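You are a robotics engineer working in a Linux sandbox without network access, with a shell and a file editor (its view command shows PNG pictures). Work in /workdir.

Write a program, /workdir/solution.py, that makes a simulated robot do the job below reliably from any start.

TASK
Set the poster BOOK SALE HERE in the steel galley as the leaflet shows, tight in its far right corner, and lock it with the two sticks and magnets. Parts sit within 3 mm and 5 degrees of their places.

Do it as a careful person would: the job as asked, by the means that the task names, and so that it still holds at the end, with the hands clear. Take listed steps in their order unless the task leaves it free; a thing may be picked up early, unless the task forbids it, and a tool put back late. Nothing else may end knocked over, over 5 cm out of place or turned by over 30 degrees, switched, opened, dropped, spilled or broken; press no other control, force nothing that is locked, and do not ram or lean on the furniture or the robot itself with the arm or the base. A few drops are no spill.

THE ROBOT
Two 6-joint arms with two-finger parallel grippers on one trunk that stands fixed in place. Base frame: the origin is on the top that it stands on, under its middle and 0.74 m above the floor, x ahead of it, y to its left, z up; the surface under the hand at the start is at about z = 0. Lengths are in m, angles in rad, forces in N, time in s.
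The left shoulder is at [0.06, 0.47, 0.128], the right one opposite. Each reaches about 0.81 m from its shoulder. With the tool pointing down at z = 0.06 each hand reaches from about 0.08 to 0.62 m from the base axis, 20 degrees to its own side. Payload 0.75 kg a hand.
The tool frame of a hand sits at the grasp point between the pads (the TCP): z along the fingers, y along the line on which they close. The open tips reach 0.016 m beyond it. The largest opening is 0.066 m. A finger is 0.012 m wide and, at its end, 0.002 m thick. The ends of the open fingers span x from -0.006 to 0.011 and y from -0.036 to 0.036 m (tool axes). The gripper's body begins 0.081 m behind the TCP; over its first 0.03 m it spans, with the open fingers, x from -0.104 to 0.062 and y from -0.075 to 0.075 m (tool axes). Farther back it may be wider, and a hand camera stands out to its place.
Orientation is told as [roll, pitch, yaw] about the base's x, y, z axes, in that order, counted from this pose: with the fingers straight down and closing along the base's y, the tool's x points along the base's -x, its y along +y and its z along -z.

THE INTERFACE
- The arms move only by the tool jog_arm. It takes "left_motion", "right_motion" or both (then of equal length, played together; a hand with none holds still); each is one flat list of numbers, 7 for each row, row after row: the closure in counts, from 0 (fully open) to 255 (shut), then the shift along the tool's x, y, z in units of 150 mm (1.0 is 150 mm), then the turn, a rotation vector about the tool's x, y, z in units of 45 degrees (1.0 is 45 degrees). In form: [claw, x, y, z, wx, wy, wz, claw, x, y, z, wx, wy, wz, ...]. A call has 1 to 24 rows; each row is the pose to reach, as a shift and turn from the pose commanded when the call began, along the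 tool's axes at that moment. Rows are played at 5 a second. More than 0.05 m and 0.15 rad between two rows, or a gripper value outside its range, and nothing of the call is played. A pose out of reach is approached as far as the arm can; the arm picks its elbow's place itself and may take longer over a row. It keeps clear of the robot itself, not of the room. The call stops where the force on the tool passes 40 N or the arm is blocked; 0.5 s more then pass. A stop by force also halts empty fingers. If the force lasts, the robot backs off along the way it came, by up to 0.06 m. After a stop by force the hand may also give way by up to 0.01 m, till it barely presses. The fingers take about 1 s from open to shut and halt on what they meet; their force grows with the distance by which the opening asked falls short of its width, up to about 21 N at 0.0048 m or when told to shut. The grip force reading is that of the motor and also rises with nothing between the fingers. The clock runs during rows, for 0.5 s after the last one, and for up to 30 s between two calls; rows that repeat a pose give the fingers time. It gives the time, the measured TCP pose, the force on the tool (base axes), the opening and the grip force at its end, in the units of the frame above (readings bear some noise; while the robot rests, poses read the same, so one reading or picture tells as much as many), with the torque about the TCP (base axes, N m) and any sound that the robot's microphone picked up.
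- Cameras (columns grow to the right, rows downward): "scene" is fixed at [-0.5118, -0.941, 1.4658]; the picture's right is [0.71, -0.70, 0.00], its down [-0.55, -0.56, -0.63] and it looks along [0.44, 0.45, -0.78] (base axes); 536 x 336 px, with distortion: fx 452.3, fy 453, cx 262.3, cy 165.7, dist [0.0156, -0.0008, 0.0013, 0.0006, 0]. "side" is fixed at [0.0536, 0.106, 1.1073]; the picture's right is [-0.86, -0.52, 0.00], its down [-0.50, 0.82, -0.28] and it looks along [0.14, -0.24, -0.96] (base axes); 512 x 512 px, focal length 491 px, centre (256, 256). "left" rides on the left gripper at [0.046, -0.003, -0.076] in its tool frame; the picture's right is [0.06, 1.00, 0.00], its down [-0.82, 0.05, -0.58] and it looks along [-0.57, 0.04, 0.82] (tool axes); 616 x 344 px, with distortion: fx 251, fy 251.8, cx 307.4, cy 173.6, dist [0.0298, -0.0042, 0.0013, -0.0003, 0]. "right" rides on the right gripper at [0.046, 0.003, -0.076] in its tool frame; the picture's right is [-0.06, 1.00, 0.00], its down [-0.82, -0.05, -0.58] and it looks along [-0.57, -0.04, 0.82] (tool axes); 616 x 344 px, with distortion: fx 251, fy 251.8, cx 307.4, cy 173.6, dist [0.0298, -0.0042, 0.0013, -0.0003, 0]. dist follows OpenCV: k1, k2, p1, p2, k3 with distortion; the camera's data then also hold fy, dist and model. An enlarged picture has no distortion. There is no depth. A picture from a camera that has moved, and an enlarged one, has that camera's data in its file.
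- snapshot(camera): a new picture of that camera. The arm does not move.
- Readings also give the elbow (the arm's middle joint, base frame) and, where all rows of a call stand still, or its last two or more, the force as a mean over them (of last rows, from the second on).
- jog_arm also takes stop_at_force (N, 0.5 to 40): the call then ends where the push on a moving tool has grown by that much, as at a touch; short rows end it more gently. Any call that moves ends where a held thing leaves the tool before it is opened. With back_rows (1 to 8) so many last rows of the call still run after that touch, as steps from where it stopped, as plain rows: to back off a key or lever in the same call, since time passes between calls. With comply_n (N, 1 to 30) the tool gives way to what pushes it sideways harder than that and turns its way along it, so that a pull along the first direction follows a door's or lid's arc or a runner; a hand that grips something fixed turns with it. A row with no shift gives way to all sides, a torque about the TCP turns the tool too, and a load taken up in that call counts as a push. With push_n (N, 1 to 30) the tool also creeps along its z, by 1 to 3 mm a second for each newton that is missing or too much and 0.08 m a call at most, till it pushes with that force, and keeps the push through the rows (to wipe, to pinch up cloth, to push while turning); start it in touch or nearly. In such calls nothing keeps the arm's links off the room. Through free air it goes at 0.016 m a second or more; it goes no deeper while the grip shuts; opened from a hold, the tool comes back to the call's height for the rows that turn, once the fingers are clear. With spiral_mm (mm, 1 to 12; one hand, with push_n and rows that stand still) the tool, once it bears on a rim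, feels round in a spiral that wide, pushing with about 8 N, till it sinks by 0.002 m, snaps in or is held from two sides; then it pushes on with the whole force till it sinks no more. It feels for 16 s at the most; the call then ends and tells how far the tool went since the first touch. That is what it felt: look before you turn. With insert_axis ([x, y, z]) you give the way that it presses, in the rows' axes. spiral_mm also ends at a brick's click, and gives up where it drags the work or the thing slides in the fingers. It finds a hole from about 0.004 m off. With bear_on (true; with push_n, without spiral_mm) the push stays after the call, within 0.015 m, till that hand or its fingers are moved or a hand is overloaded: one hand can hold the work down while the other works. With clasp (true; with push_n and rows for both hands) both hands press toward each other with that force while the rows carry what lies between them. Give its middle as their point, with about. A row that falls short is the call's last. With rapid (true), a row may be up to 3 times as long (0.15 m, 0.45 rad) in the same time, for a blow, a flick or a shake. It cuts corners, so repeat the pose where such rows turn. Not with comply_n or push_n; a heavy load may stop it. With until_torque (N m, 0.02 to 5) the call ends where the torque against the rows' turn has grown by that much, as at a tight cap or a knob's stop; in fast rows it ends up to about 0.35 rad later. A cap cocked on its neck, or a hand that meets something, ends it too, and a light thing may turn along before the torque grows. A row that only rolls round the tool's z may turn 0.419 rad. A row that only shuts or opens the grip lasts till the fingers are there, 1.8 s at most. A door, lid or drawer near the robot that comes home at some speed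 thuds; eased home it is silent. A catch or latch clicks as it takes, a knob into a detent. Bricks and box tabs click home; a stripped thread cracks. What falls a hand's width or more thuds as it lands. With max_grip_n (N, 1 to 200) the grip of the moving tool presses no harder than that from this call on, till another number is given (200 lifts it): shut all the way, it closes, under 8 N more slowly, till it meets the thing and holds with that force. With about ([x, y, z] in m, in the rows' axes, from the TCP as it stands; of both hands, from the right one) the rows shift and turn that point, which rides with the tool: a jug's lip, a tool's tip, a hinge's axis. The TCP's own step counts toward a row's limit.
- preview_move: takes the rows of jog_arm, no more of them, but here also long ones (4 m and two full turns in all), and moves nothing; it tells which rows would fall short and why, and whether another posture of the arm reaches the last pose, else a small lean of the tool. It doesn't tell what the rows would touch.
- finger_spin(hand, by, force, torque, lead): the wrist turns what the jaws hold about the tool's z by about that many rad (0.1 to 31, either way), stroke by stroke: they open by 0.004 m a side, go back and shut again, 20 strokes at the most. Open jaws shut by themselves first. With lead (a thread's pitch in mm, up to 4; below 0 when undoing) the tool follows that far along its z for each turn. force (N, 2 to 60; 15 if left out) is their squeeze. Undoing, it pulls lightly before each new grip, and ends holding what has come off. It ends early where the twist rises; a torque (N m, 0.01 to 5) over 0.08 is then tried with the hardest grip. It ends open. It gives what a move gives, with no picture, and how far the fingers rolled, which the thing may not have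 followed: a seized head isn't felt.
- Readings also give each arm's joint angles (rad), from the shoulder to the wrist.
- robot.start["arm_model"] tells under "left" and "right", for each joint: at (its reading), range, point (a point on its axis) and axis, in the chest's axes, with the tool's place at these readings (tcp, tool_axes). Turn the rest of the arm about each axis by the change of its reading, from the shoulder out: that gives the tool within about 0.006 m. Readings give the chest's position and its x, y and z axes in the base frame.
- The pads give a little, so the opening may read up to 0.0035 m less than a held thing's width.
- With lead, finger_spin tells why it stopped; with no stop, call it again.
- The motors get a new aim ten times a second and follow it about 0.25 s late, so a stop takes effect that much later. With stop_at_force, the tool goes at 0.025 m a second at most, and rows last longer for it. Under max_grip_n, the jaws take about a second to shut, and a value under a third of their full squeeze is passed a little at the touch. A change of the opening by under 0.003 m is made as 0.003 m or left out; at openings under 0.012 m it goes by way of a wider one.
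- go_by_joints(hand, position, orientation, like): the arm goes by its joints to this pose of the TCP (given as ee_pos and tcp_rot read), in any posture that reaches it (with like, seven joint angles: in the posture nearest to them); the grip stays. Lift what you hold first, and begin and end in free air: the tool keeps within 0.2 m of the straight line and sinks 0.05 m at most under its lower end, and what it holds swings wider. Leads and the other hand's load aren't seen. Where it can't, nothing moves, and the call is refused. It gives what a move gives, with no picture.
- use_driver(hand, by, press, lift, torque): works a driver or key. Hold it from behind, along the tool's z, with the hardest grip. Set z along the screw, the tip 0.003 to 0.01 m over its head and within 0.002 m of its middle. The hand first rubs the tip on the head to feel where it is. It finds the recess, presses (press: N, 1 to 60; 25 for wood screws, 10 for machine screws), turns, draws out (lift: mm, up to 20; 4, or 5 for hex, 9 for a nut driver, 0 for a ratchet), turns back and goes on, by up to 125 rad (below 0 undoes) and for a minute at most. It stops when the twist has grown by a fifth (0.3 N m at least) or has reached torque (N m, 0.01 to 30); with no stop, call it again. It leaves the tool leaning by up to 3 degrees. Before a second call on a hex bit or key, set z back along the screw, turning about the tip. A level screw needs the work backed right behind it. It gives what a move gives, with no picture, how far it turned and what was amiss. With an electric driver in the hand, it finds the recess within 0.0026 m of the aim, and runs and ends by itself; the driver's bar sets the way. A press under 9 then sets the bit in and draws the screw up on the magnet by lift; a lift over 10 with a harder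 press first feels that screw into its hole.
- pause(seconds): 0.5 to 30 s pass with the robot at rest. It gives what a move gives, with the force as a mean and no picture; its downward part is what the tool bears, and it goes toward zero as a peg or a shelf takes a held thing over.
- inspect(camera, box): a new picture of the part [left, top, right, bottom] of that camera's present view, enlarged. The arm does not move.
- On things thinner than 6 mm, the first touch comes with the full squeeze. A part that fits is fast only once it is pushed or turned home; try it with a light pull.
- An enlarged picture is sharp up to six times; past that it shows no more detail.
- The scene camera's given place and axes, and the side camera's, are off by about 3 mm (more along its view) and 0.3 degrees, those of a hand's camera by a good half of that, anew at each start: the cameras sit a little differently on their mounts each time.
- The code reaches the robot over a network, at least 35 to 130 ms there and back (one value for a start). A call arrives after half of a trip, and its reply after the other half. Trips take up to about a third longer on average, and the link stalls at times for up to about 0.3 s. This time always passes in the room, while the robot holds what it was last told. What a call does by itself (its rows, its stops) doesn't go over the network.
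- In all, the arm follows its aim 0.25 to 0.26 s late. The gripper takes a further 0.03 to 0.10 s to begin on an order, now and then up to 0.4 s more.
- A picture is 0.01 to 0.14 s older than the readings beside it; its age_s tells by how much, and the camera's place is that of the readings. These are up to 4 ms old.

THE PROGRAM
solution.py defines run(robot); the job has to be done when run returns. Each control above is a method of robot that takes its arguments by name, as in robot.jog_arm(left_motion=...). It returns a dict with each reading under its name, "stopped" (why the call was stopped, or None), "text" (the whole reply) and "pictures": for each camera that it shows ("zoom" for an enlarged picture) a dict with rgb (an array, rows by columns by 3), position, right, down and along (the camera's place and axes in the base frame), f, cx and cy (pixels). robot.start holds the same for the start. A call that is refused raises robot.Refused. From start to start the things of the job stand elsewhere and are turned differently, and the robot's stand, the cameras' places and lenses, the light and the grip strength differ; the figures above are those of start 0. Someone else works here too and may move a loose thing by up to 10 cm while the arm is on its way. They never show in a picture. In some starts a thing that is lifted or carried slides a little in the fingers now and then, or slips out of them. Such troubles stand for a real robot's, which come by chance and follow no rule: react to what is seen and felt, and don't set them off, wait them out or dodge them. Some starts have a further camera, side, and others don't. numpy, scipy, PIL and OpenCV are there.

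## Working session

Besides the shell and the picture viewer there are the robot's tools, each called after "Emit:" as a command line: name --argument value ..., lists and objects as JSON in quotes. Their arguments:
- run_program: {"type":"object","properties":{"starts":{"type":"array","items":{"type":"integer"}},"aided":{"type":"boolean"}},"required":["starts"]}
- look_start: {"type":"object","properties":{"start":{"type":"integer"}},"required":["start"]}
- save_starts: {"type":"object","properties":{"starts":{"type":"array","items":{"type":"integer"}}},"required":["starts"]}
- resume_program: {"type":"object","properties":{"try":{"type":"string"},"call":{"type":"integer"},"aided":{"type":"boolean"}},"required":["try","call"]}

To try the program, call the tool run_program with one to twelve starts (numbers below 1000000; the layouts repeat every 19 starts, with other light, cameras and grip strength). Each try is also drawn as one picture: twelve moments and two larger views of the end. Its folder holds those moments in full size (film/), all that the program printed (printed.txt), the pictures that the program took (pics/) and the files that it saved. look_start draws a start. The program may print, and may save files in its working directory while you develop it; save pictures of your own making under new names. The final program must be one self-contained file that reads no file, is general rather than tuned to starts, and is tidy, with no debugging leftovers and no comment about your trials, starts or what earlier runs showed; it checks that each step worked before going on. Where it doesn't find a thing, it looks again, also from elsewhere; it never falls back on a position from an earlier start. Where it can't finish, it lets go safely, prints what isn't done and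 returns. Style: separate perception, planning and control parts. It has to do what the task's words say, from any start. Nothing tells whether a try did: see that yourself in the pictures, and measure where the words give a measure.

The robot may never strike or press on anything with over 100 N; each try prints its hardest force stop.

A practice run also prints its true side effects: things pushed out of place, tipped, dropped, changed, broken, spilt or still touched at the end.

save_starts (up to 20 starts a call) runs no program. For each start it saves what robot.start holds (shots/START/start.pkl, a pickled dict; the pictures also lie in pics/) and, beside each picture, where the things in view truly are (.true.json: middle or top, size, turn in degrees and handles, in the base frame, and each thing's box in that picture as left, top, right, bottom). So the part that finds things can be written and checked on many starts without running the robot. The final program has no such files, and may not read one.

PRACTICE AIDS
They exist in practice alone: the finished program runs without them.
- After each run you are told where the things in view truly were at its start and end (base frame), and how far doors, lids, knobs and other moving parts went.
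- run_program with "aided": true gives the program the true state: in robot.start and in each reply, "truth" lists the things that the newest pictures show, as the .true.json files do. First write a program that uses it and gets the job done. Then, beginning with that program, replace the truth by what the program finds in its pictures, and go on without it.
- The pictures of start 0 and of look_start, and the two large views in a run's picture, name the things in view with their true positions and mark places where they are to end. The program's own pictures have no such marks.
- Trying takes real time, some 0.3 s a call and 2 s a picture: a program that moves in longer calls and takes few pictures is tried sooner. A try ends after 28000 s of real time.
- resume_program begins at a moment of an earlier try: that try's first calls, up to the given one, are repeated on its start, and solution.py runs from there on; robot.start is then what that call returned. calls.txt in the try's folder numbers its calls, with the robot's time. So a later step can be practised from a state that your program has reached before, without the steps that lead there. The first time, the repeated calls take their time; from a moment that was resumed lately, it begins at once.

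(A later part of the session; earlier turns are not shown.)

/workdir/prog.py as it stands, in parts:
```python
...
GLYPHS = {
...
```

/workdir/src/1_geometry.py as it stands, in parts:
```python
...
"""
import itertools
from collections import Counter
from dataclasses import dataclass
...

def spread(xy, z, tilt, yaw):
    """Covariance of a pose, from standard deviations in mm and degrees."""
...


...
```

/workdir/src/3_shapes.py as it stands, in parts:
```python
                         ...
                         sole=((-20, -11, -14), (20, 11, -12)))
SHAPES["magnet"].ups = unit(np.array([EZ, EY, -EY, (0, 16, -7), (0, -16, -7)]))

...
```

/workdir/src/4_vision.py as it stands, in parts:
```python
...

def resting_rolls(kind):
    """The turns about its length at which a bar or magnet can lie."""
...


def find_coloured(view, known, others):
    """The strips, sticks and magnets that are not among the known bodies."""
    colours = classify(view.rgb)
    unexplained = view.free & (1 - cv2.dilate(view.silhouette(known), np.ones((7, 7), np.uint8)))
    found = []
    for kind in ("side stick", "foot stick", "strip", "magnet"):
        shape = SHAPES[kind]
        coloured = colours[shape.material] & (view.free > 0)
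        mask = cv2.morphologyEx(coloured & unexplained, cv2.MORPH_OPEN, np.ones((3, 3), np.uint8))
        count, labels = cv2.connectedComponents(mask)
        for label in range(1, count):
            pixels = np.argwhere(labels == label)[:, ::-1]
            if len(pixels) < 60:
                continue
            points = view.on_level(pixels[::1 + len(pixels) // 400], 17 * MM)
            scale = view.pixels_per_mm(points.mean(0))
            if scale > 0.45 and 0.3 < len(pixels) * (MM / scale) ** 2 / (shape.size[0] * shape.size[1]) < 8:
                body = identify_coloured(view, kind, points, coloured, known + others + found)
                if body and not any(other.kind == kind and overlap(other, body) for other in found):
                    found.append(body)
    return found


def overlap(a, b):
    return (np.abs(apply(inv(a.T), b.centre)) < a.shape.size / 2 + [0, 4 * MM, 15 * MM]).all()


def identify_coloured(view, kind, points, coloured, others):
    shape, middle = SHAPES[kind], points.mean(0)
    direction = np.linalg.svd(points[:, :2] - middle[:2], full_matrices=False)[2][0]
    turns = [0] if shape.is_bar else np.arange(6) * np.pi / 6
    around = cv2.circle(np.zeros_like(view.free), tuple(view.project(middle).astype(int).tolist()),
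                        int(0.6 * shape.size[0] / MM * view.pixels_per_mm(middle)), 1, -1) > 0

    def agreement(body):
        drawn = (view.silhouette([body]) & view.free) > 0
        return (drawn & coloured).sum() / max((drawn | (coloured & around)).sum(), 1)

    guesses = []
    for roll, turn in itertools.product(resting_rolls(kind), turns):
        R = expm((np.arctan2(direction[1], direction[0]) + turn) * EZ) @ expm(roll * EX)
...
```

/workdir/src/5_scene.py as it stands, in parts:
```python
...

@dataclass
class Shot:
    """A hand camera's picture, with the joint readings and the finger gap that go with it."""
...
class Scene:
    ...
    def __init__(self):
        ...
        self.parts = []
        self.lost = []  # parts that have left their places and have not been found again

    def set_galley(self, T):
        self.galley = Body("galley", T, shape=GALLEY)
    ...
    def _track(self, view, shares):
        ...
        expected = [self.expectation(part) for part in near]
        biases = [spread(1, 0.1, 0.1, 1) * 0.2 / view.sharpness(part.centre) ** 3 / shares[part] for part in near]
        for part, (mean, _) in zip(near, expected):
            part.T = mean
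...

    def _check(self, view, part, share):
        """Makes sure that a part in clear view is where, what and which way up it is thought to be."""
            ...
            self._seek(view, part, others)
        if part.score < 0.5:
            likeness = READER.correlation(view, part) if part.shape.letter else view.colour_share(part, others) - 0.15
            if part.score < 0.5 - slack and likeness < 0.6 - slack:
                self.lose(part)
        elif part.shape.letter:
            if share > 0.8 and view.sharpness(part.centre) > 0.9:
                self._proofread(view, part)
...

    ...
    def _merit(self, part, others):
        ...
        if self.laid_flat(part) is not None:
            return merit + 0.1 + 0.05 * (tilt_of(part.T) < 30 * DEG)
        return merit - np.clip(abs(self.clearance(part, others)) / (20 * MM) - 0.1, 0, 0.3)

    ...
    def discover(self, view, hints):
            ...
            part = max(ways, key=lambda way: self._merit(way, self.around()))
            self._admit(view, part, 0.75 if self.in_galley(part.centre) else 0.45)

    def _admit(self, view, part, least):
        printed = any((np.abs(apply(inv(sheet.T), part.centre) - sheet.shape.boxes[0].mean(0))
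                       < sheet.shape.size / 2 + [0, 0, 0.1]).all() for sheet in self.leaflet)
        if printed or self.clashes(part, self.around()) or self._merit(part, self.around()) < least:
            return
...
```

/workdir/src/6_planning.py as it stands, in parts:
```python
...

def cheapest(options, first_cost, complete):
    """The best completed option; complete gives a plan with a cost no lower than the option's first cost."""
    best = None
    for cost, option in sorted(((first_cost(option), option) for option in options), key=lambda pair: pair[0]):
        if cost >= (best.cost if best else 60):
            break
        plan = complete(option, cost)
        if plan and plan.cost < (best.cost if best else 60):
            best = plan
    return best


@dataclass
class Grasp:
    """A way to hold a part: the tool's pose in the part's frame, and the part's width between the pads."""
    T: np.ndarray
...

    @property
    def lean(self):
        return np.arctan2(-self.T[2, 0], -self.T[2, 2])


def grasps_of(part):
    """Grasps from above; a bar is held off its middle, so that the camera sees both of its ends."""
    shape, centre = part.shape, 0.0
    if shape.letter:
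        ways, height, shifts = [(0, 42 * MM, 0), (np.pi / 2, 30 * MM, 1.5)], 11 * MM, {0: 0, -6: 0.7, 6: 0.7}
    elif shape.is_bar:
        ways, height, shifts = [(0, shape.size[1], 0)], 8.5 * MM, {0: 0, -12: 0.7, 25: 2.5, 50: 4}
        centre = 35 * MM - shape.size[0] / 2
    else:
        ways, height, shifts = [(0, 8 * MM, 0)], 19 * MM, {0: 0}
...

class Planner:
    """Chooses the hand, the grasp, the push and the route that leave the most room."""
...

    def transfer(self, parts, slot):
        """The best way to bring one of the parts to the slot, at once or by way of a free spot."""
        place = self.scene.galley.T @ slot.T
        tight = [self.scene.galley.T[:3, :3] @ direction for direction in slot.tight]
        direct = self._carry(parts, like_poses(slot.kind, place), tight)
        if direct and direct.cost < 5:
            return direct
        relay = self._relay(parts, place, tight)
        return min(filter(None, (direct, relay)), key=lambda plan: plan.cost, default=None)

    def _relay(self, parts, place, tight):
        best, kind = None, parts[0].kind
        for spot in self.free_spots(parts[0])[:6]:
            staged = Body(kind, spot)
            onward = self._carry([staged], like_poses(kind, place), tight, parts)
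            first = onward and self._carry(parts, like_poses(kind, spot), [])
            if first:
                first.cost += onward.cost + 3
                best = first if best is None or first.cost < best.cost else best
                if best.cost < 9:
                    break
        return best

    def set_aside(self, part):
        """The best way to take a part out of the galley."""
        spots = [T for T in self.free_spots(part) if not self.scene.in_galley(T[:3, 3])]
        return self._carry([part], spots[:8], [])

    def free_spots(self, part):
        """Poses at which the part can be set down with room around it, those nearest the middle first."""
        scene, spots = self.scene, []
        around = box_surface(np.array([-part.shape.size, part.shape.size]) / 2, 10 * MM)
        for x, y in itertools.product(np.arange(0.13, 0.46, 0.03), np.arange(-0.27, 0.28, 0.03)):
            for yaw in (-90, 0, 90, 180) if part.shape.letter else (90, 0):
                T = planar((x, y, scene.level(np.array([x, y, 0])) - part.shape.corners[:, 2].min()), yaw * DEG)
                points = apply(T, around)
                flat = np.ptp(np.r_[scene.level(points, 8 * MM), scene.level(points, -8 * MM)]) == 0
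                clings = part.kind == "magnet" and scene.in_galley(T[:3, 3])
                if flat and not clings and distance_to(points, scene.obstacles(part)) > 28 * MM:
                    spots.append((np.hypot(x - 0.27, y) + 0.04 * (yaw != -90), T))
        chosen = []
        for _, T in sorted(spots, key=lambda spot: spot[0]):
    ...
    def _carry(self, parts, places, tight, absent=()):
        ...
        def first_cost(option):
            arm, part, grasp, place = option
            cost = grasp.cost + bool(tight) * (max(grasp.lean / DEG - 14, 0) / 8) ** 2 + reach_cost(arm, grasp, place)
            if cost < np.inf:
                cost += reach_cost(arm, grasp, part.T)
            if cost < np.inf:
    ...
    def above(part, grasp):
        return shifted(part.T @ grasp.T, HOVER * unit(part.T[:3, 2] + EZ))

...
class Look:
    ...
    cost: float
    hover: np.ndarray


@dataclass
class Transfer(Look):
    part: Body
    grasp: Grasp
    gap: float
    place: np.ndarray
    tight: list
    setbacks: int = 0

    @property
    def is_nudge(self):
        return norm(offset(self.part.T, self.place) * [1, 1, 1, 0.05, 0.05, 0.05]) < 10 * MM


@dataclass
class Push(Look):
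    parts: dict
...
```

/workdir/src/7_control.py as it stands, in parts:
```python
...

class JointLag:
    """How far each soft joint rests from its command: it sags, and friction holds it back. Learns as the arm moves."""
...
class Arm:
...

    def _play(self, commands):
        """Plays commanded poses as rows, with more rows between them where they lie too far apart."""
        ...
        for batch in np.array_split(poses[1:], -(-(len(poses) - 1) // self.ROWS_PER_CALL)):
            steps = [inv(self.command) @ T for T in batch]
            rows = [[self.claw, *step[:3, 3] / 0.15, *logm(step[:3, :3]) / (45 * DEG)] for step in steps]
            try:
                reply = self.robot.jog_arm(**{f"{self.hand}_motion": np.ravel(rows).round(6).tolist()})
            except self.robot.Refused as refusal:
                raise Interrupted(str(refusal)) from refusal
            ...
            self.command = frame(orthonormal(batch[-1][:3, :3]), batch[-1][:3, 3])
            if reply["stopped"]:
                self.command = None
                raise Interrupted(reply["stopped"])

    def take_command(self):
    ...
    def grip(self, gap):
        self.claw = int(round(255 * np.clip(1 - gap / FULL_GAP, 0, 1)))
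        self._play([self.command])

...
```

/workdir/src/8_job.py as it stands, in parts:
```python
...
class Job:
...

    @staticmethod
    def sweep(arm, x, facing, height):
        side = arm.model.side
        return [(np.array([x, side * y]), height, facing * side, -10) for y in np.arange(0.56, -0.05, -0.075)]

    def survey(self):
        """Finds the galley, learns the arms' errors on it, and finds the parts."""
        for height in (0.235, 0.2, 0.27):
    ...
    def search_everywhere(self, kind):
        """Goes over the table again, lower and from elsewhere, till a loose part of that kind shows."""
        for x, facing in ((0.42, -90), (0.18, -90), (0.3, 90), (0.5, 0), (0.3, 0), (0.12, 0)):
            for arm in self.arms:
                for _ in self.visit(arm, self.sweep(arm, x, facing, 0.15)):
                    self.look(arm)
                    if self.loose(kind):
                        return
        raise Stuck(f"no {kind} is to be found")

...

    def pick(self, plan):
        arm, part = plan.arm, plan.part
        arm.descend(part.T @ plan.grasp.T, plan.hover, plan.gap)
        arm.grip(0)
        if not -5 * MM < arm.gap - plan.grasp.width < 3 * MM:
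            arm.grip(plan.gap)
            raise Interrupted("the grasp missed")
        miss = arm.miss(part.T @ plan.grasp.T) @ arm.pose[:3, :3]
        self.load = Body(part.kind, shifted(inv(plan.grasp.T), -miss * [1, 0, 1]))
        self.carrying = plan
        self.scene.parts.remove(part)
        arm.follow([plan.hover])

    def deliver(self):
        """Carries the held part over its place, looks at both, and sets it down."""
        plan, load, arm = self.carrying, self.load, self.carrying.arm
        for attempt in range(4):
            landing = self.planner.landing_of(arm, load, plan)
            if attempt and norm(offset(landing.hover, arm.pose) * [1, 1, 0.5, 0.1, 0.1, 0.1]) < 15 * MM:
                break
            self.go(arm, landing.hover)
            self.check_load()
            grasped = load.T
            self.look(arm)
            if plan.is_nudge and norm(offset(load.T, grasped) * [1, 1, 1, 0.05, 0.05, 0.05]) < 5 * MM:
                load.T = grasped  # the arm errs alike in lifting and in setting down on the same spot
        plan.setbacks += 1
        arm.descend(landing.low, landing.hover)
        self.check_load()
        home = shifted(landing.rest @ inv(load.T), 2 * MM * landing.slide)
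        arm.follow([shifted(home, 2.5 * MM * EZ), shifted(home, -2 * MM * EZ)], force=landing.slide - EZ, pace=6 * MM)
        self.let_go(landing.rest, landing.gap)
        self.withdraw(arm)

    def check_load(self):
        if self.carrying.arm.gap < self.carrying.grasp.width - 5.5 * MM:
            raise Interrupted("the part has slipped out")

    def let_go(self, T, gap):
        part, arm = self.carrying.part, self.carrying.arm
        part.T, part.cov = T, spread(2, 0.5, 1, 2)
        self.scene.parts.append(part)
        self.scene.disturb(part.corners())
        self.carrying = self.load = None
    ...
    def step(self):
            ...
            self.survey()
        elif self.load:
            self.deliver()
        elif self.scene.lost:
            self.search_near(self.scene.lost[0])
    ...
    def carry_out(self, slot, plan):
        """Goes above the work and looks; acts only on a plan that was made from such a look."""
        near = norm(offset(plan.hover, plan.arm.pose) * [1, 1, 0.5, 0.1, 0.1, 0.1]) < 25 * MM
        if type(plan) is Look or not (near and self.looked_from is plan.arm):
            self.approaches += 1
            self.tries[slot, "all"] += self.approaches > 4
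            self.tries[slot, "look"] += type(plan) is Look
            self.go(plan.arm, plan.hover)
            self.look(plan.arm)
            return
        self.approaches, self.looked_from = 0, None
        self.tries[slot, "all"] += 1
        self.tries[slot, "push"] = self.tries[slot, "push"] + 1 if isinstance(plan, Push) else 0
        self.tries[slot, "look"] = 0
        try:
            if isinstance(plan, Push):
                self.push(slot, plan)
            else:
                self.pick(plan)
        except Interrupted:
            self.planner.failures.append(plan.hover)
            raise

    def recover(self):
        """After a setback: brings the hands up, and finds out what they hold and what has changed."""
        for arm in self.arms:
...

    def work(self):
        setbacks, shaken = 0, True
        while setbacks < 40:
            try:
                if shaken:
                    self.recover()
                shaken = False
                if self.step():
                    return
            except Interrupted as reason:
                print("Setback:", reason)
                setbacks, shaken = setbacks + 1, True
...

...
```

View /workdir/tmp/a.png

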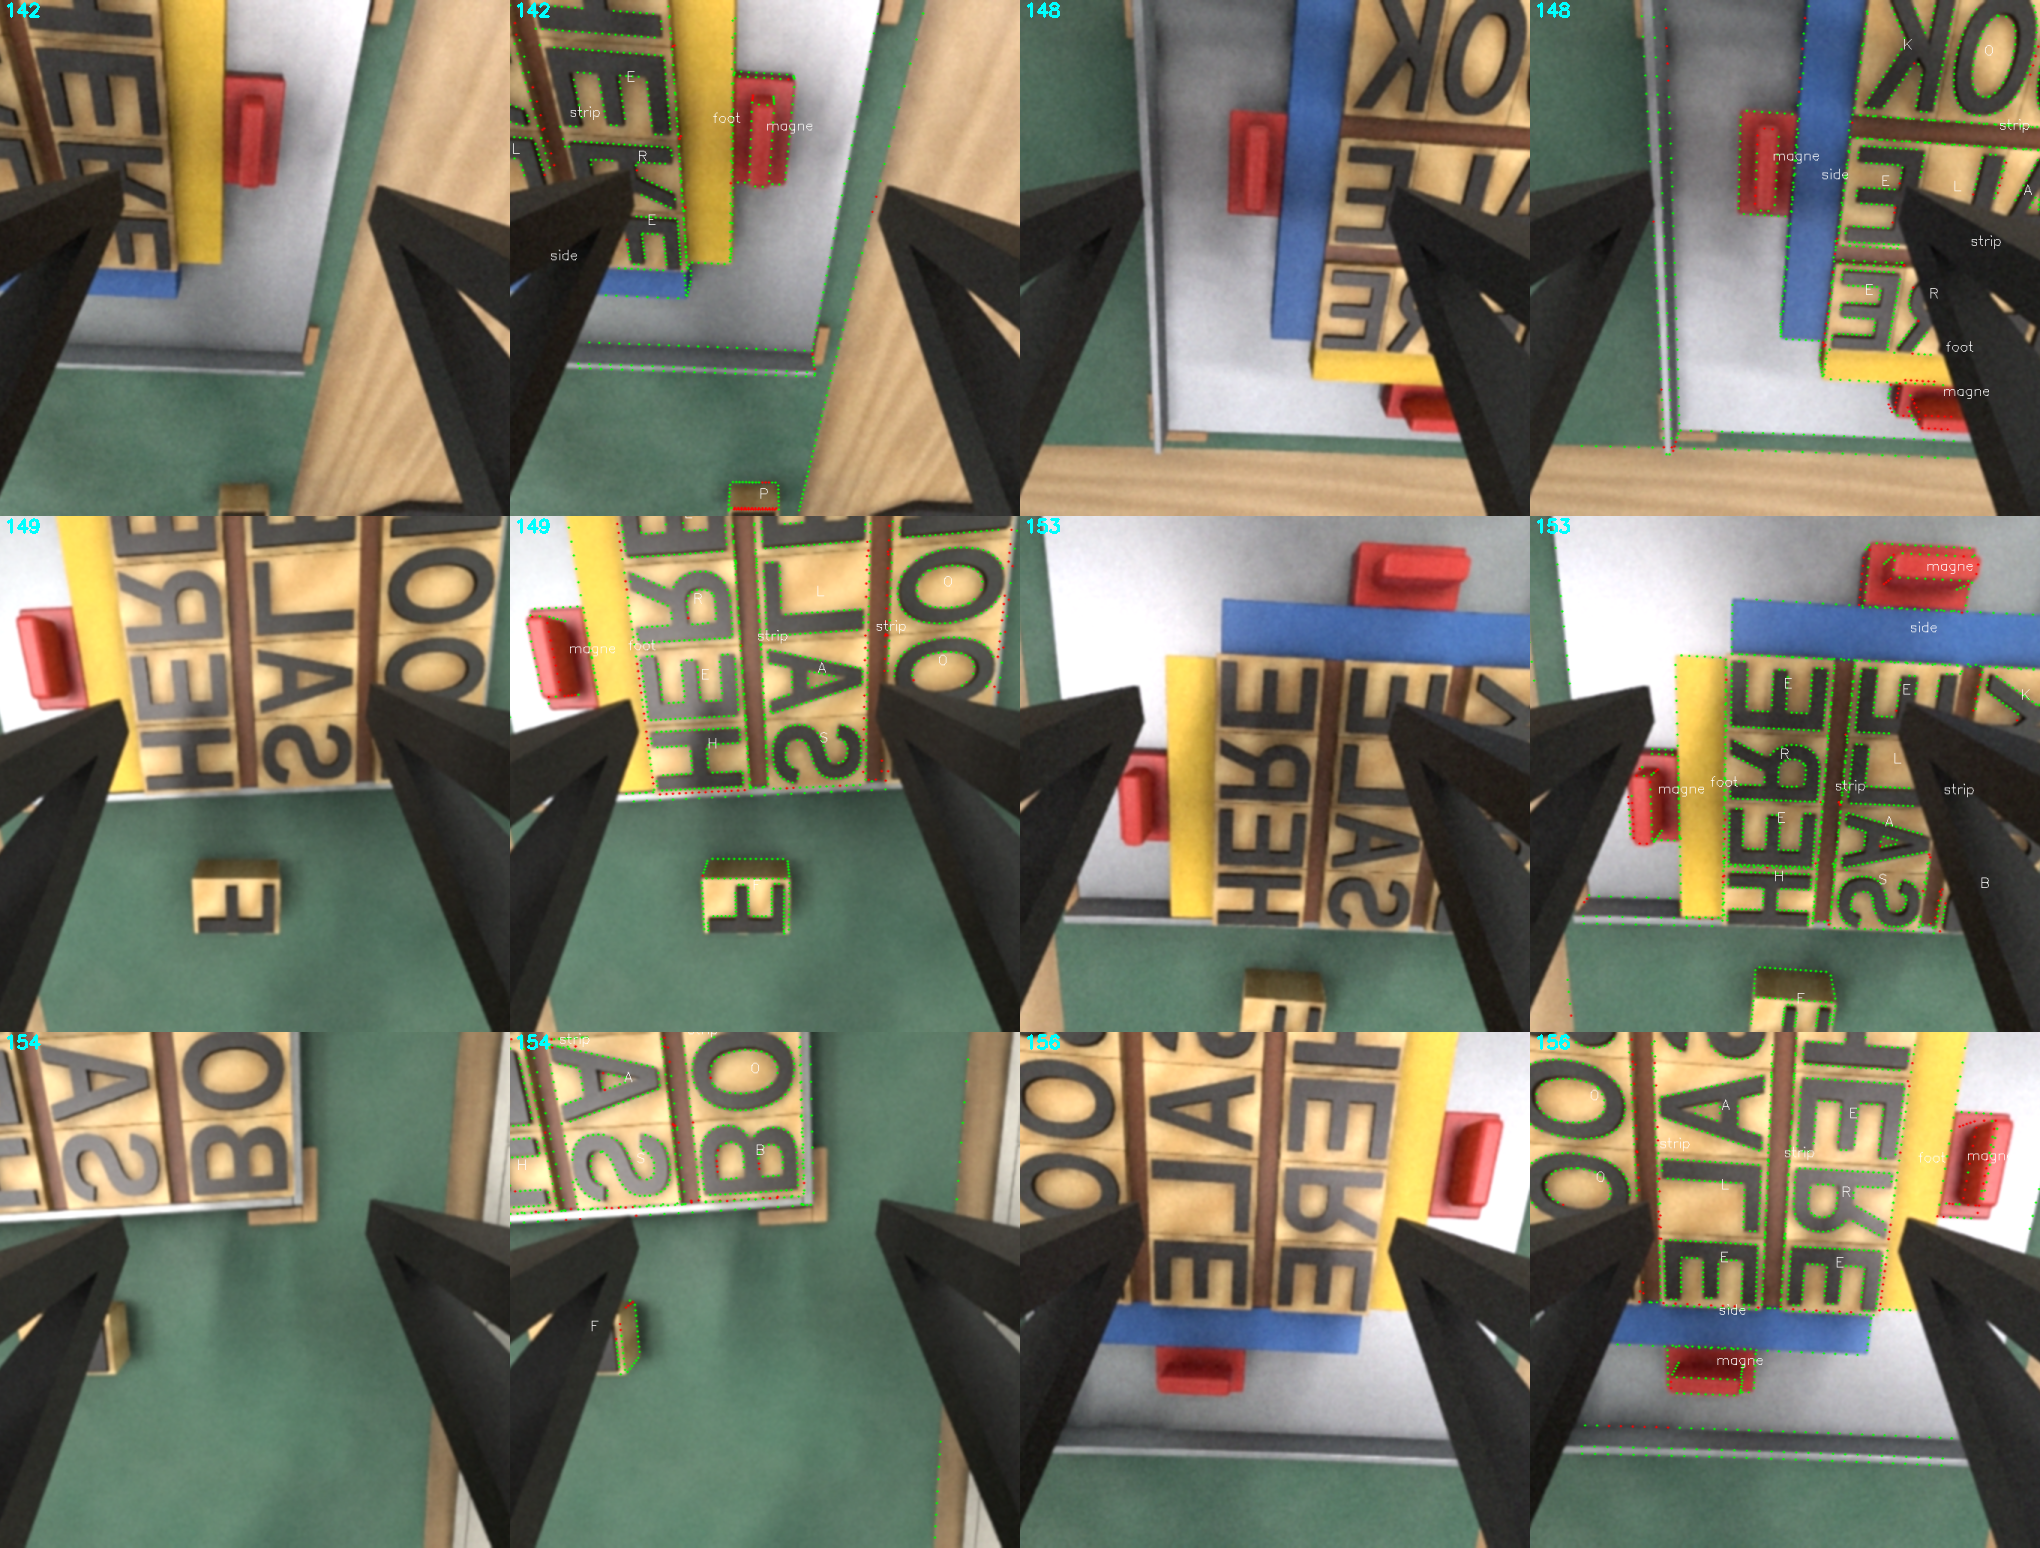

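```bash
cd /workdir; cp -r src old/src_ctx5; python - <<'EOF'
from ed import *
sub('src/1_geometry.py','import itertools\n','import heapq\nimport itertools\nimport re\n')
cut('src/6_planning.py','def cheapest(options, first_cost, complete):','@dataclass\nclass Grasp','''def cheapest(options, first_cost, complete):
    """The cheapest plan that the robot allows; complete gives an option's plan, at no less than its first cost."""
    queue = [(first_cost(option), i, option, None) for i, option in enumerate(options)]
    heapq.heapify(queue)
    while queue and queue[0][0] < 60:
        cost, i, option, plan = heapq.heappop(queue)
        if plan is None:
            plan = complete(option, cost)
            heapq.heappush(queue, (plan.cost, i, option, plan))
        elif plan.is_allowed():
            return plan
    return None


''')
sub('src/6_planning.py','''    setbacks: int = 0

''','''    setbacks: int = 0

    def is_allowed(self):
        """Close to the robot's body, the robot itself is asked whether the hand can get to the part."""
        pick = self.part.T @ self.grasp.T
        points = np.vstack([HAND_POINTS, *on_both_fingers(FINGER_POINTS, FULL_GAP)])
        return distance_to(apply(pick, points), []) > 28 * MM or self.arm.can_descend(pick, self.hover, self.gap)

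''')
sub('src/6_planning.py','''    hover: np.ndarray


@dataclass
class Transfer''','''    hover: np.ndarray

    def is_allowed(self):
        return True


@dataclass
class Transfer''')
sub('src/7_control.py','''            steps = [inv(self.command) @ T for T in batch]
            rows = [[self.claw, *step[:3, 3] / 0.15, *logm(step[:3, :3]) / (45 * DEG)] for step in steps]
            try:
                reply = self.robot.jog_arm(**{f"{self.hand}_motion": np.ravel(rows).round(6).tolist()})
''','''            try:
                reply = self.robot.jog_arm(**self._motion(batch, [self.claw] * len(batch)))
''')
sub('src/7_control.py','''            if reply["stopped"]:
                self.command = None
                raise Interrupted(reply["stopped"])
''','''            if reply["stopped"] or "out of reach" in reply["text"]:
                self.command = None
                raise Interrupted(reply["stopped"] or "a move fell short")

    def can_descend(self, T, hover, gap):
        """Whether the robot would let the hand come down from hover to T, with a little to spare toward the shoulder."""
        spare = 3 * MM * unit((self.model.shoulder - T[:3, 3]) * [1, 1, 0])
        angles = [self.model.readings_for(shifted(pose, spare)) for pose in (hover, T)]
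        if any(q is None for q in angles):
            return False
        way = [*np.linspace(self.q, angles[0], 7)[1:], angles[1]]
        commands = [self.lag.command(self.model, q, np.zeros(6), np.zeros(3)) for q in way]
        try:
            reply = self.robot.preview_move(**self._motion(commands, [0] * 6 + [closure(gap)]))
        except self.robot.Refused:
            return True
        return not {"6", "7"} & set(re.findall(r"\\d+", reply["text"].split("(")[0]))
''')
sub('src/7_control.py','''    def _play(self, commands):''','''    def _motion(self, commands, claws):
        steps = [inv(self.command) @ T for T in commands]
        rows = [[claw, *step[:3, 3] / 0.15, *logm(step[:3, :3]) / (45 * DEG)] for claw, step in zip(claws, steps)]
        return {f"{self.hand}_motion": np.ravel(rows).round(6).tolist()}

    def _play(self, commands):''')
sub('src/7_control.py','''        self.claw = int(round(255 * np.clip(1 - gap / FULL_GAP, 0, 1)))
        self._play([self.command])''','''        self.claw = closure(gap)
        self._play([self.command])''')
sub('src/7_control.py','''            self.claw = int(round(255 * np.clip(1 - gap / FULL_GAP, 0, 1)))
''','''            self.claw = closure(gap)
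''')
sub('src/7_control.py','''class JointLag:''','''def closure(gap):
    return int(round(255 * np.clip(1 - gap / FULL_GAP, 0, 1)))


class JointLag:''')
cut('src/8_job.py','''        near = norm(offset(plan.hover, plan.arm.pose)''','    def recover(self):','''        near = norm(offset(plan.hover, plan.arm.pose) * [1, 1, 0.5, 0.1, 0.1, 0.1]) < 25 * MM
        is_look = type(plan) is Look
        try:
            if is_look or not (near and self.looked_from is plan.arm):
                self.approaches += 1
                self.tries[slot, "all"] += self.approaches > 4
                self.tries[slot, "look"] += is_look
                self.go(plan.arm, plan.hover)
                self.look(plan.arm)
                return
            self.approaches, self.looked_from = 0, None
            self.tries[slot, "all"] += 1
            self.tries[slot, "push"] = self.tries[slot, "push"] + 1 if isinstance(plan, Push) else 0
            self.tries[slot, "look"] = 0
            if isinstance(plan, Push):
                self.push(slot, plan)
            else:
                self.pick(plan)
        except Interrupted:
            self.planner.failures.append(plan.hover)
            raise

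''')
cut('src/8_job.py','    def work(self):','    def retire(self):','''    def work(self):
        setbacks, shaken = 0, True
        for _ in range(600):
            try:
                if shaken:
                    self.recover()
                shaken = False
                if self.step():
                    return
            except Interrupted as reason:
                print("Setback:", reason)
                setbacks, shaken = setbacks + 1, True
                if setbacks > 40:
                    break
        raise Stuck("too many tries")

''')
sub('src/5_scene.py','''        biases = [spread(1, 0.1, 0.1, 1) * 0.2 / view.sharpness(part.centre) ** 3 / shares[part] for part in near]
''','''        biases = [self._bias(view, part) / shares[part] for part in near]
''')
sub('src/5_scene.py','''    def _check(self, view, part, share):''','''    @staticmethod
    def _bias(view, part):
        """How far off one picture may put a part; a magnet's rounded fin misleads when it is seen from the side."""
        slant = unit(view.eye - part.centre) @ part.T[:3, 1] * (part.kind == "magnet" and not part.is_tumbled)
        return spread(1, 0.1, 0.1, 1) * 0.2 / view.sharpness(part.centre) ** 3 * (1 + (slant / 0.18) ** 4 / (1 + 4 * slant ** 2))

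    def _check(self, view, part, share):''')
EOF
sed -n '/def squared/,$p' src/3_shapes.py; grep -n "def free_spots" -A3 src/6_planning.py | head -3; python - <<'EOF'
import sys; sys.path.insert(0,'/workdir')
from dv import *
print({k:(v.size*1e3).round(1).tolist() for k,v in SHAPES.items() if k in('B','magnet','strip')}, list(GLYPHS))
EOF
```

```text
    def squared(self):
        """The pose turned the least so that the body rests on one of its faces."""
        ups = self.shape.ups @ self.T[:3, :3].T
        up = ups[ups[:, 2].argmax()]
        return moved(self.T, np.r_[0, 0, 0, np.arccos(min(up[2], 1)) * unit(np.cross(up, EZ))])

    def adopt(self, other):
        self.T, self.cov, self.score = other.T, other.cov, other.score
227:    def free_spots(self, part):
228-        """Poses at which the part can be set down with room around it, those nearest the middle first."""
229-        scene, spots = self.scene, []
{'B': [30.0, 42.0, 23.0], 'strip': [120.0, 8.0, 16.0], 'magnet': [40.0, 22.0, 27.6]} ['A', 'B', 'E', 'F', 'H', 'K', 'L', 'O', 'P', 'R', 'S']
```

```bash
cd /workdir; python - <<'EOF'
from ed import *
# geometry
sub('src/1_geometry.py','''def spread(xy, z, tilt, yaw):''','''def turn_toward(a, b, angle=np.pi):
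    """The least rotation that turns direction a onto b, or by that angle toward it."""
    axis = np.cross(a, b)
    return expm(min(np.arctan2(norm(axis), a @ b), angle) * (unit(axis) if norm(axis) > 1e-9 else EX))


def spread(xy, z, tilt, yaw):''')
sub('src/3_shapes.py','''SHAPES["magnet"].ups = unit(np.array([EZ, EY, -EY, (0, 16, -7), (0, -16, -7)]))''','''SHAPES["magnet"].ups = unit(np.array([EZ, EY, -EY, EX, -EX, (0, 16, -7), (0, -16, -7)]))''')
cut('src/3_shapes.py','    def squared(self):','    def adopt(self, other):','''    @property
    def up(self):
        """Of the shape's directions that can point up, the one that most nearly does."""
        return self.shape.ups[(self.shape.ups @ self.T[2, :3]).argmax()]

    @property
    def is_tumbled(self):
        return self.up[2] < 0.9

    def squared(self):
        """The pose turned the least so that the body rests on one of its faces."""
        return frame(turn_toward(self.T[:3, :3] @ self.up, EZ) @ self.T[:3, :3], self.centre)

''')
# vision
cut('src/4_vision.py','def resting_rolls(kind):',None,'''def find_coloured(view, known, others):
    """The strips, sticks and magnets that are not among the known bodies."""
    colours, found = classify(view.rgb), []
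    unexplained = view.free & (1 - cv2.dilate(view.silhouette(known), np.ones((7, 7), np.uint8)))
    for kind in ("side stick", "foot stick", "strip", "magnet"):
        coloured = colours[SHAPES[kind].material] & (view.free > 0)
        mask = cv2.morphologyEx(coloured & unexplained, cv2.MORPH_OPEN, np.ones((3, 3), np.uint8))
        for points in patches(view, mask, kind):
            body = identify_patch(view, kind, points, coloured, known + others + found)
            if body and not any(other.kind == kind and overlap(other, body) for other in found):
                found.append(body)
    return found


def find_tumbled(view, letter, known):
    """A block that lies on its side or face, sought where edges show on what should be bare ground."""
    columns, rows = np.meshgrid(np.arange(1, view.size[0], 3), np.arange(1, view.size[1], 3))
    ground = view.on_level(np.c_[columns.ravel(), rows.ravel()], 0)
    _, material, up = cast_rays(view.eye, ground, known)
    label = np.where(np.isin(material, (TABLE, BOARD, STEEL)) & (up > 0.5), material + 1, 0)
    label[(norm(ground - view.eye, axis=1) > 0.33) | (np.hypot(ground[:, 0], np.abs(ground[:, 1]) - 0.47) < 0.1)] = 0
    label = cv2.resize(label.reshape(rows.shape).astype(np.uint8), tuple(view.size), interpolation=cv2.INTER_NEAREST)
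    label, square = label * view.free, np.ones((9, 9), np.uint8)
    bare = (cv2.erode(label, square) == cv2.dilate(label, square)) & (label > 0)
    slope = norm(np.gradient(view.rgb, axis=(0, 1)), axis=(0, 3)) / (norm(view.rgb, axis=2) + 40)
    edges = cv2.morphologyEx(((slope > 0.035) & bare).astype(np.uint8), cv2.MORPH_CLOSE, np.ones((13, 13), np.uint8))
    mask = np.zeros_like(edges)
    for contour in cv2.findContours(edges, cv2.RETR_EXTERNAL, cv2.CHAIN_APPROX_SIMPLE)[0]:
        cv2.fillConvexPoly(mask, cv2.convexHull(contour), 1)
    blocks = [identify_patch(view, letter, points, mask > 0, known) for points in patches(view, mask, letter)]
    return max(filter(None, blocks), key=lambda block: block.score, default=None)


def patches(view, mask, kind):
    """The mask's patches that are about as large as such a part, each as points at its height."""
    count, labels = cv2.connectedComponents(mask)
    for label in range(1, count):
        pixels = np.argwhere(labels == label)[:, ::-1]
        if len(pixels) >= 60:
            points = view.on_level(pixels[::1 + len(pixels) // 400], 17 * MM)
            scale = view.pixels_per_mm(points.mean(0))
            if scale > 0.45 and 0.3 < len(pixels) * (MM / scale) ** 2 / np.prod(SHAPES[kind].size[:2]) < 8:
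                yield points


def overlap(a, b):
    return (np.abs(apply(inv(a.T), b.centre)) < a.shape.size / 2 + [0, 4 * MM, 15 * MM]).all()


def identify_patch(view, kind, points, mask, others):
    """The part of that kind, lying any way, that best explains a patch; a block only with its letter not up."""
    shape, middle = SHAPES[kind], points.mean(0)
    direction = np.linalg.svd(points[:, :2] - middle[:2], full_matrices=False)[2][0]
    if shape.is_bar:
        ups, turns = [EZ, EY], [0]
    elif shape.letter:
        ups, turns = shape.ups[shape.ups[:, 2] < 0.9], np.arange(12) * np.pi / 6
    else:
        ups, turns = shape.ups, np.arange(6) * np.pi / 6
    around = cv2.circle(np.zeros_like(view.free), tuple(view.project(middle).astype(int).tolist()),
                        int(0.6 * shape.size.max() / MM * view.pixels_per_mm(middle)), 1, -1) > 0

    def agreement(body):
        drawn = (view.silhouette([body]) & view.free) > 0
        return (drawn & mask).sum() / max((drawn | (mask & around)).sum(), 1)

    guesses = []
    for up, turn in itertools.product(ups, turns):
        R = expm((np.arctan2(direction[1], direction[0]) + turn) * EZ) @ turn_toward(up, EZ)
        bulk = R @ np.average(shape.boxes.mean(1), 0, np.prod(shape.boxes[:, 1] - shape.boxes[:, 0], 1))
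        body = Body(kind, frame(R, middle - bulk), spread(8, 6, 6, 10))
        if shape.is_bar:
            slide_to_ends(view, body, others, 50 * MM)
        guesses.append(body)
    best, merit = None, 1.1
    for body in sorted(guesses, key=agreement, reverse=True)[:24 if shape.letter else 8]:
        fit_alone(view, body, others, 5)
        total = body.score + agreement(body) + 0.1 * (not body.is_tumbled)
        if shape.letter:
            total += view.colour_share(body, others) - 1
        if body.score > 0.45 and total > merit and view.share_seen(body, others) > (0.45 if shape.is_bar else 0.8):
            best, merit = body, total
    return best
''')
# scene
sub('src/5_scene.py','''        slant = unit(view.eye - part.centre) @ part.T[:3, 1] * (part.kind == "magnet" and not part.is_tumbled)
        return spread(1, 0.1, 0.1, 1) * 0.2 / view.sharpness(part.centre) ** 3 * (1 + (slant / 0.18) ** 4 / (1 + 4 * slant ** 2))
''','''        slant = unit(view.eye - part.centre) @ part.T[:3, 1] * (part.kind == "magnet" and not part.is_tumbled)
        return spread(1, 0.1, 0.1, 1) * 0.2 / view.sharpness(part.centre) ** 3 * (1 + (slant / 0.2) ** 4)
''')
sub('src/5_scene.py','''        if part.score < 0.5:
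            likeness = READER.correlation(view, part) if part.shape.letter else view.colour_share(part, others) - 0.15
''','''        legible = part.shape.letter and not part.is_tumbled
        if part.score < 0.5:
            likeness = READER.correlation(view, part) if legible else view.colour_share(part, others) - 0.15
            likeness *= bool(legible or not part.shape.letter)
''')
sub('src/5_scene.py','''        elif part.shape.letter:
            if share > 0.8''','''        elif legible:
            if share > 0.8''')
sub('src/5_scene.py','0.05 * (tilt_of(part.T) < 30 * DEG)','0.05 * (not part.is_tumbled)')
sub('src/5_scene.py','''            self._admit(view, part, 0.75 if self.in_galley(part.centre) else 0.45)
''','''            self._admit(view, part, 0.75 if self.in_galley(part.centre) else 0.45)
        letter = next((kind for kind in [part.kind for part in self.lost] + [self.wanted] if kind in GLYPHS), None)
        block = letter and find_tumbled(view, letter, self.around())
        if block:
            self._admit(view, self.rested(view, block, self.around()), 0.75)
''')
sub('src/5_scene.py','''        self.lost = []  # parts that have left their places and have not been found again
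''','''        self.lost = []  # parts that have left their places and have not been found again
        self.wanted = None  # the kind of part that is being searched for
''')
# planning
sub('src/6_planning.py','''    shape, centre = part.shape, 0.0
    if shape.letter:''','''    shape, centre = part.shape, 0.0
    if part.is_tumbled:
        yield from grasps_of_tumbled(part)
        return
    if shape.letter:''')
sub('src/6_planning.py','''class Planner:''','''def grasps_of_tumbled(part):
    """Grasps across a lying bar, or along the axis about which a block or magnet can be rolled."""
    level, box = frame(turn_toward(part.up, EZ)), part.shape.boxes[0]
    for axis, sign in itertools.product((1, 2) if part.shape.is_bar else (0, 1), (1, -1)):
        closing = sign * level[:3, axis]
        for lean in range(-35, 50, 7) if abs(closing[2]) < 0.1 else ():
            T = tool_pose(apply(level, box.mean(0)), np.arctan2(-closing[0], closing[1]), lean * DEG)
            shift = (part.shape.size[0] / 2 - 35 * MM) * np.sign(T[0, 0]) * EX if part.shape.is_bar else 3 * MM * T[:3, 2]
            yield Grasp(inv(level) @ shifted(T, shift), box[1, axis] - box[0, axis], (lean / 28) ** 2)


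class Planner:''')
cut('src/6_planning.py','    def transfer(self, parts, slot):','    def set_aside(self, part):','''    def transfer(self, parts, slot):
        """The best way to bring one of the parts to the slot, or first to set one upright."""
        upright = [part for part in parts if not part.is_tumbled]
        if not upright:
            return self.righting(parts[0])
        tight = [self.scene.galley.T[:3, :3] @ direction for direction in slot.tight]
        return self._bring(upright, like_poses(slot.kind, self.scene.galley.T @ slot.T), tight, 5)

    def righting(self, part):
        """The best way to roll a block or magnet nearly a quarter turn, or to pick up a bar for a handover."""
        if part.shape.is_bar:
            return self._carry([part], [part.T], [])
        goals = [EZ] if part.up[2] > -0.9 else [EX, -EX, EY, -EY]
        turn = (84 if -0.9 < part.up[2] < -0.1 else 80) * DEG
        places = [T for goal in goals for T in self.free_spots(part, turn_toward(part.up, goal, turn) @ part.up)[:16]]
        return self._bring([part], places, [], 12)

    def handover(self, giver, load):
        """The pose at which a hand offers a lying bar, rolled by 45 degrees, and the other's plan to take it upright."""
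        taker, ways = self.arms[1 - self.arms.index(giver)], []
        for x, flip in itertools.product((0.24, 0.3), (0 * EX, EX, EY, EZ)):
            bar = Body(load.kind, frame(expm(giver.model.side * 44 * DEG * EX), (x, 0, 0.12)))
            offer = bar.T @ frame(expm(np.pi * flip)) @ inv(load.T)
            for grasp in grasps_of(bar):
                take = bar.T @ grasp.T
                if grasp.cost == 0 and offer[2, 2] < 0 and offer[:3, 0] @ take[:3, 0] < 0:
                    cost = posture_cost(giver.model, offer) + posture_cost(taker.model, take)
                    hover = take @ frame(p=-HOVER * EZ)
                    ways.append((offer, Transfer(taker, cost, hover, bar, grasp, grasp.width + 30 * MM, bar.T, [])))
        return min(ways, key=lambda way: way[1].cost)

    def _bring(self, parts, places, tight, fair_cost):
        """The best way to bring one of the parts to one of the places, at once or by way of a free spot."""
        best = self._carry(parts, places, tight)
        for spot in self.free_spots(parts[0])[:6] if best is None or best.cost > fair_cost else ():
            onward = self._carry([Body(parts[0].kind, spot)], places, tight, parts)
            first = onward and self._carry(parts, like_poses(parts[0].kind, spot), [])
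            if first:
                first.cost += onward.cost + 3
                best = first if best is None or first.cost < best.cost else best
                if first.cost < fair_cost + 4:
                    break
        return best

''')
cut('src/6_planning.py','    def free_spots(self, part):','        chosen = []','''    def free_spots(self, part, up=None):
        """Poses for the part with room around it, lying as now or with that side up; the most central first."""
        scene, spots = self.scene, []
        level = frame(turn_toward(part.up if up is None else up, EZ))
        corners = apply(level, part.shape.corners)
        around = box_surface(np.array([corners.min(0), corners.max(0)]), 10 * MM)
        yaws = (-90, 0, 90, 180) if part.shape.letter or part.is_tumbled else (90, 0)
        for x, y, yaw in itertools.product(np.arange(0.13, 0.46, 0.03), np.arange(-0.27, 0.28, 0.03), yaws):
            T = planar((x, y, scene.level(np.array([x, y, 0])) - corners[:, 2].min()), yaw * DEG)
            points = apply(T, around)
            flat = np.ptp(np.r_[scene.level(points, 8 * MM), scene.level(points, -8 * MM)]) == 0
            clings = part.kind == "magnet" and scene.in_galley(T[:3, 3])
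            if flat and not clings and distance_to(points, scene.obstacles(part)) > 28 * MM:
                spots.append((np.hypot(x - 0.27, y) + 0.04 * (yaw != -90), T @ level))
''')
sub('src/6_planning.py','''            arm, part, grasp, place = option
            cost = grasp.cost +''','''            arm, part, grasp, place = option
            if place[2, :3] @ grasp.T[:3, 2] > -0.55:
                return np.inf
            cost = grasp.cost +''')
sub('src/6_planning.py','HOVER * unit(part.T[:3, 2] + EZ))','HOVER * unit(part.T[:3, :3] @ part.up + EZ))')
# job
sub('src/8_job.py','''        for x, facing in ((0.42, -90), (0.18, -90), (0.3, 90), (0.5, 0), (0.3, 0), (0.12, 0)):
            for arm in self.arms:
                for _ in self.visit(arm, self.sweep(arm, x, facing, 0.15)):
                    self.look(arm)
                    if self.loose(kind):
                        return
''','''        self.scene.wanted = kind
        for x, facing in ((0.18, -90), (0.42, -90), (0.3, 90), (0.5, 0), (0.3, 0), (0.12, 0)):
            for arm in self.arms:
                for _ in self.visit(arm, self.sweep(arm, x, facing, 0.15)):
                    self.look(arm)
                    if self.loose(kind):
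                        self.scene.wanted = None
                        return
''')
cut('src/8_job.py','    def pick(self, plan):','    def deliver(self):','''    def pick(self, plan):
        plan.arm.descend(plan.part.T @ plan.grasp.T, plan.hover, plan.gap)
        self.take_hold(plan)
        self.scene.parts.remove(plan.part)
        plan.arm.follow([plan.hover])

    def take_hold(self, plan):
        arm = plan.arm
        arm.grip(0)
        if not -5 * MM < arm.gap - plan.grasp.width < 3 * MM:
            arm.grip(plan.gap)
            raise Interrupted("the grasp missed")
        miss = arm.miss(plan.part.T @ plan.grasp.T) @ arm.pose[:3, :3]
        self.load = Body(plan.part.kind, shifted(inv(plan.grasp.T), -miss * [1, 0, 1]))
        self.carrying = plan

    def hand_over(self):
        """Passes a lying bar to the other hand, which holds it by the faces that are to be its sides."""
        giver, load = self.carrying.arm, self.load
        self.look(giver)
        offer, plan = self.planner.handover(giver, load)
        self.go(giver, offer)
        self.check_load()
        taker, bar = plan.arm, plan.part
        self.travel(taker, plan.hover @ frame(p=-1.5 * HOVER * EZ), FULL_GAP)
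        taker.reach(plan.hover, 3 * MM)
        seen = Body(bar.kind, bar.T, spread(4, 4, 2, 2))
        fit_alone(taker.shoot().view(), seen, [], 8)
        if seen.score > 0.6:
            bar.T = seen.T
        taker.descend(bar.T @ plan.grasp.T, plan.hover, plan.gap)
        self.take_hold(plan)
        giver.grip(plan.gap)
        giver.follow([giver.pose @ frame(p=-2 * HOVER * EZ)])
        bar.T = planar(bar.centre, 0)
        plan.setbacks = 9  # it goes to a free spot

''')
sub('src/8_job.py','''        elif self.load:
            self.deliver()
''','''        elif self.load and self.load.shape.is_bar and self.carrying.part.is_tumbled:
            self.hand_over()
        elif self.load:
            self.deliver()
''')
sub('src/8_job.py','''        part.T, part.cov = T, spread(2, 0.5, 1, 2)
        self.scene.parts.append(part)''','''        part.T, part.cov = T, spread(2, 0.5, 1, 2)
        part.T = part.squared()
        self.scene.parts.append(part)''')
EOF
python build.py; grep -n "tilt_of" src/*.py; python t2.py runs/012_start11 runs/008_start1 2>&1 | cut -c1-200
```

```text
src/1_geometry.py:87:def tilt_of(T):
galley [431.43 -82.12  13.  ] 0.16 board [-79.13  96.48] [array([-0.42,  0.03])] t 15.5
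[ 1.09  0.2  -0.38 -2.95  2.35 -2.35] [-0.18 -0.34 -0.36  0.05 -0.12  0.02] [ 1.97  2.17 -0.06]
[ 0.42  0.16 -0.44 -1.44  2.9   2.74] [ 0.01 -0.43  0.76  0.25  0.32 -0.01] [ 3.67  0.38 -1.27]
11 mean [-7.63 -1.41 -0.43  0.17] sd [0.94 0.59 0.78 0.64] extra [('F', [325, -143, 21], 0), ('F', [220, 151, 18], 0), ('magnet', [356, -418, 20], 18), ('P', [246, 295, 21], 0), ('magnet', [444, 410, 
     O e=[-9.  -1.2 -0.5] dyaw=-0 tilt 0/0 sc 0.96
     MISSING K [0.196, 0.336, 0.017] tilt 24
     A e=[-7.8 -1.7  0.4] dyaw=-2 tilt 6/0 sc 0.90
     MISSING E [0.229, 0.154, 0.021] tilt 0
galley [ 440.07 -126.13   13.  ] 0.21 board [-79.03  96.24] [array([-0.42,  0.03])] t 13.4
[-0.16  0.08 -0.57  1.64 -0.5   1.49] [ 0.05 -0.11  0.29  0.34  0.23  0.01] [-2.23 -0.84 -0.32]
[ 0.13  0.01  0.16 -2.11  0.64  1.1 ] [-0.14  0.07 -0.5  -0.   -0.04  0.02] [-2.25 -1.29  1.88]
1 mean [ 0.5   4.05 -0.42 -0.14] sd [1.23 0.44 0.2  0.54] extra [('magnet', [503, 293, 24], 4), ('F', [334, -187, 21], 0), ('magnet', [384, -489, 9], 113), ('P', [254, 250, 21], 0)]
```

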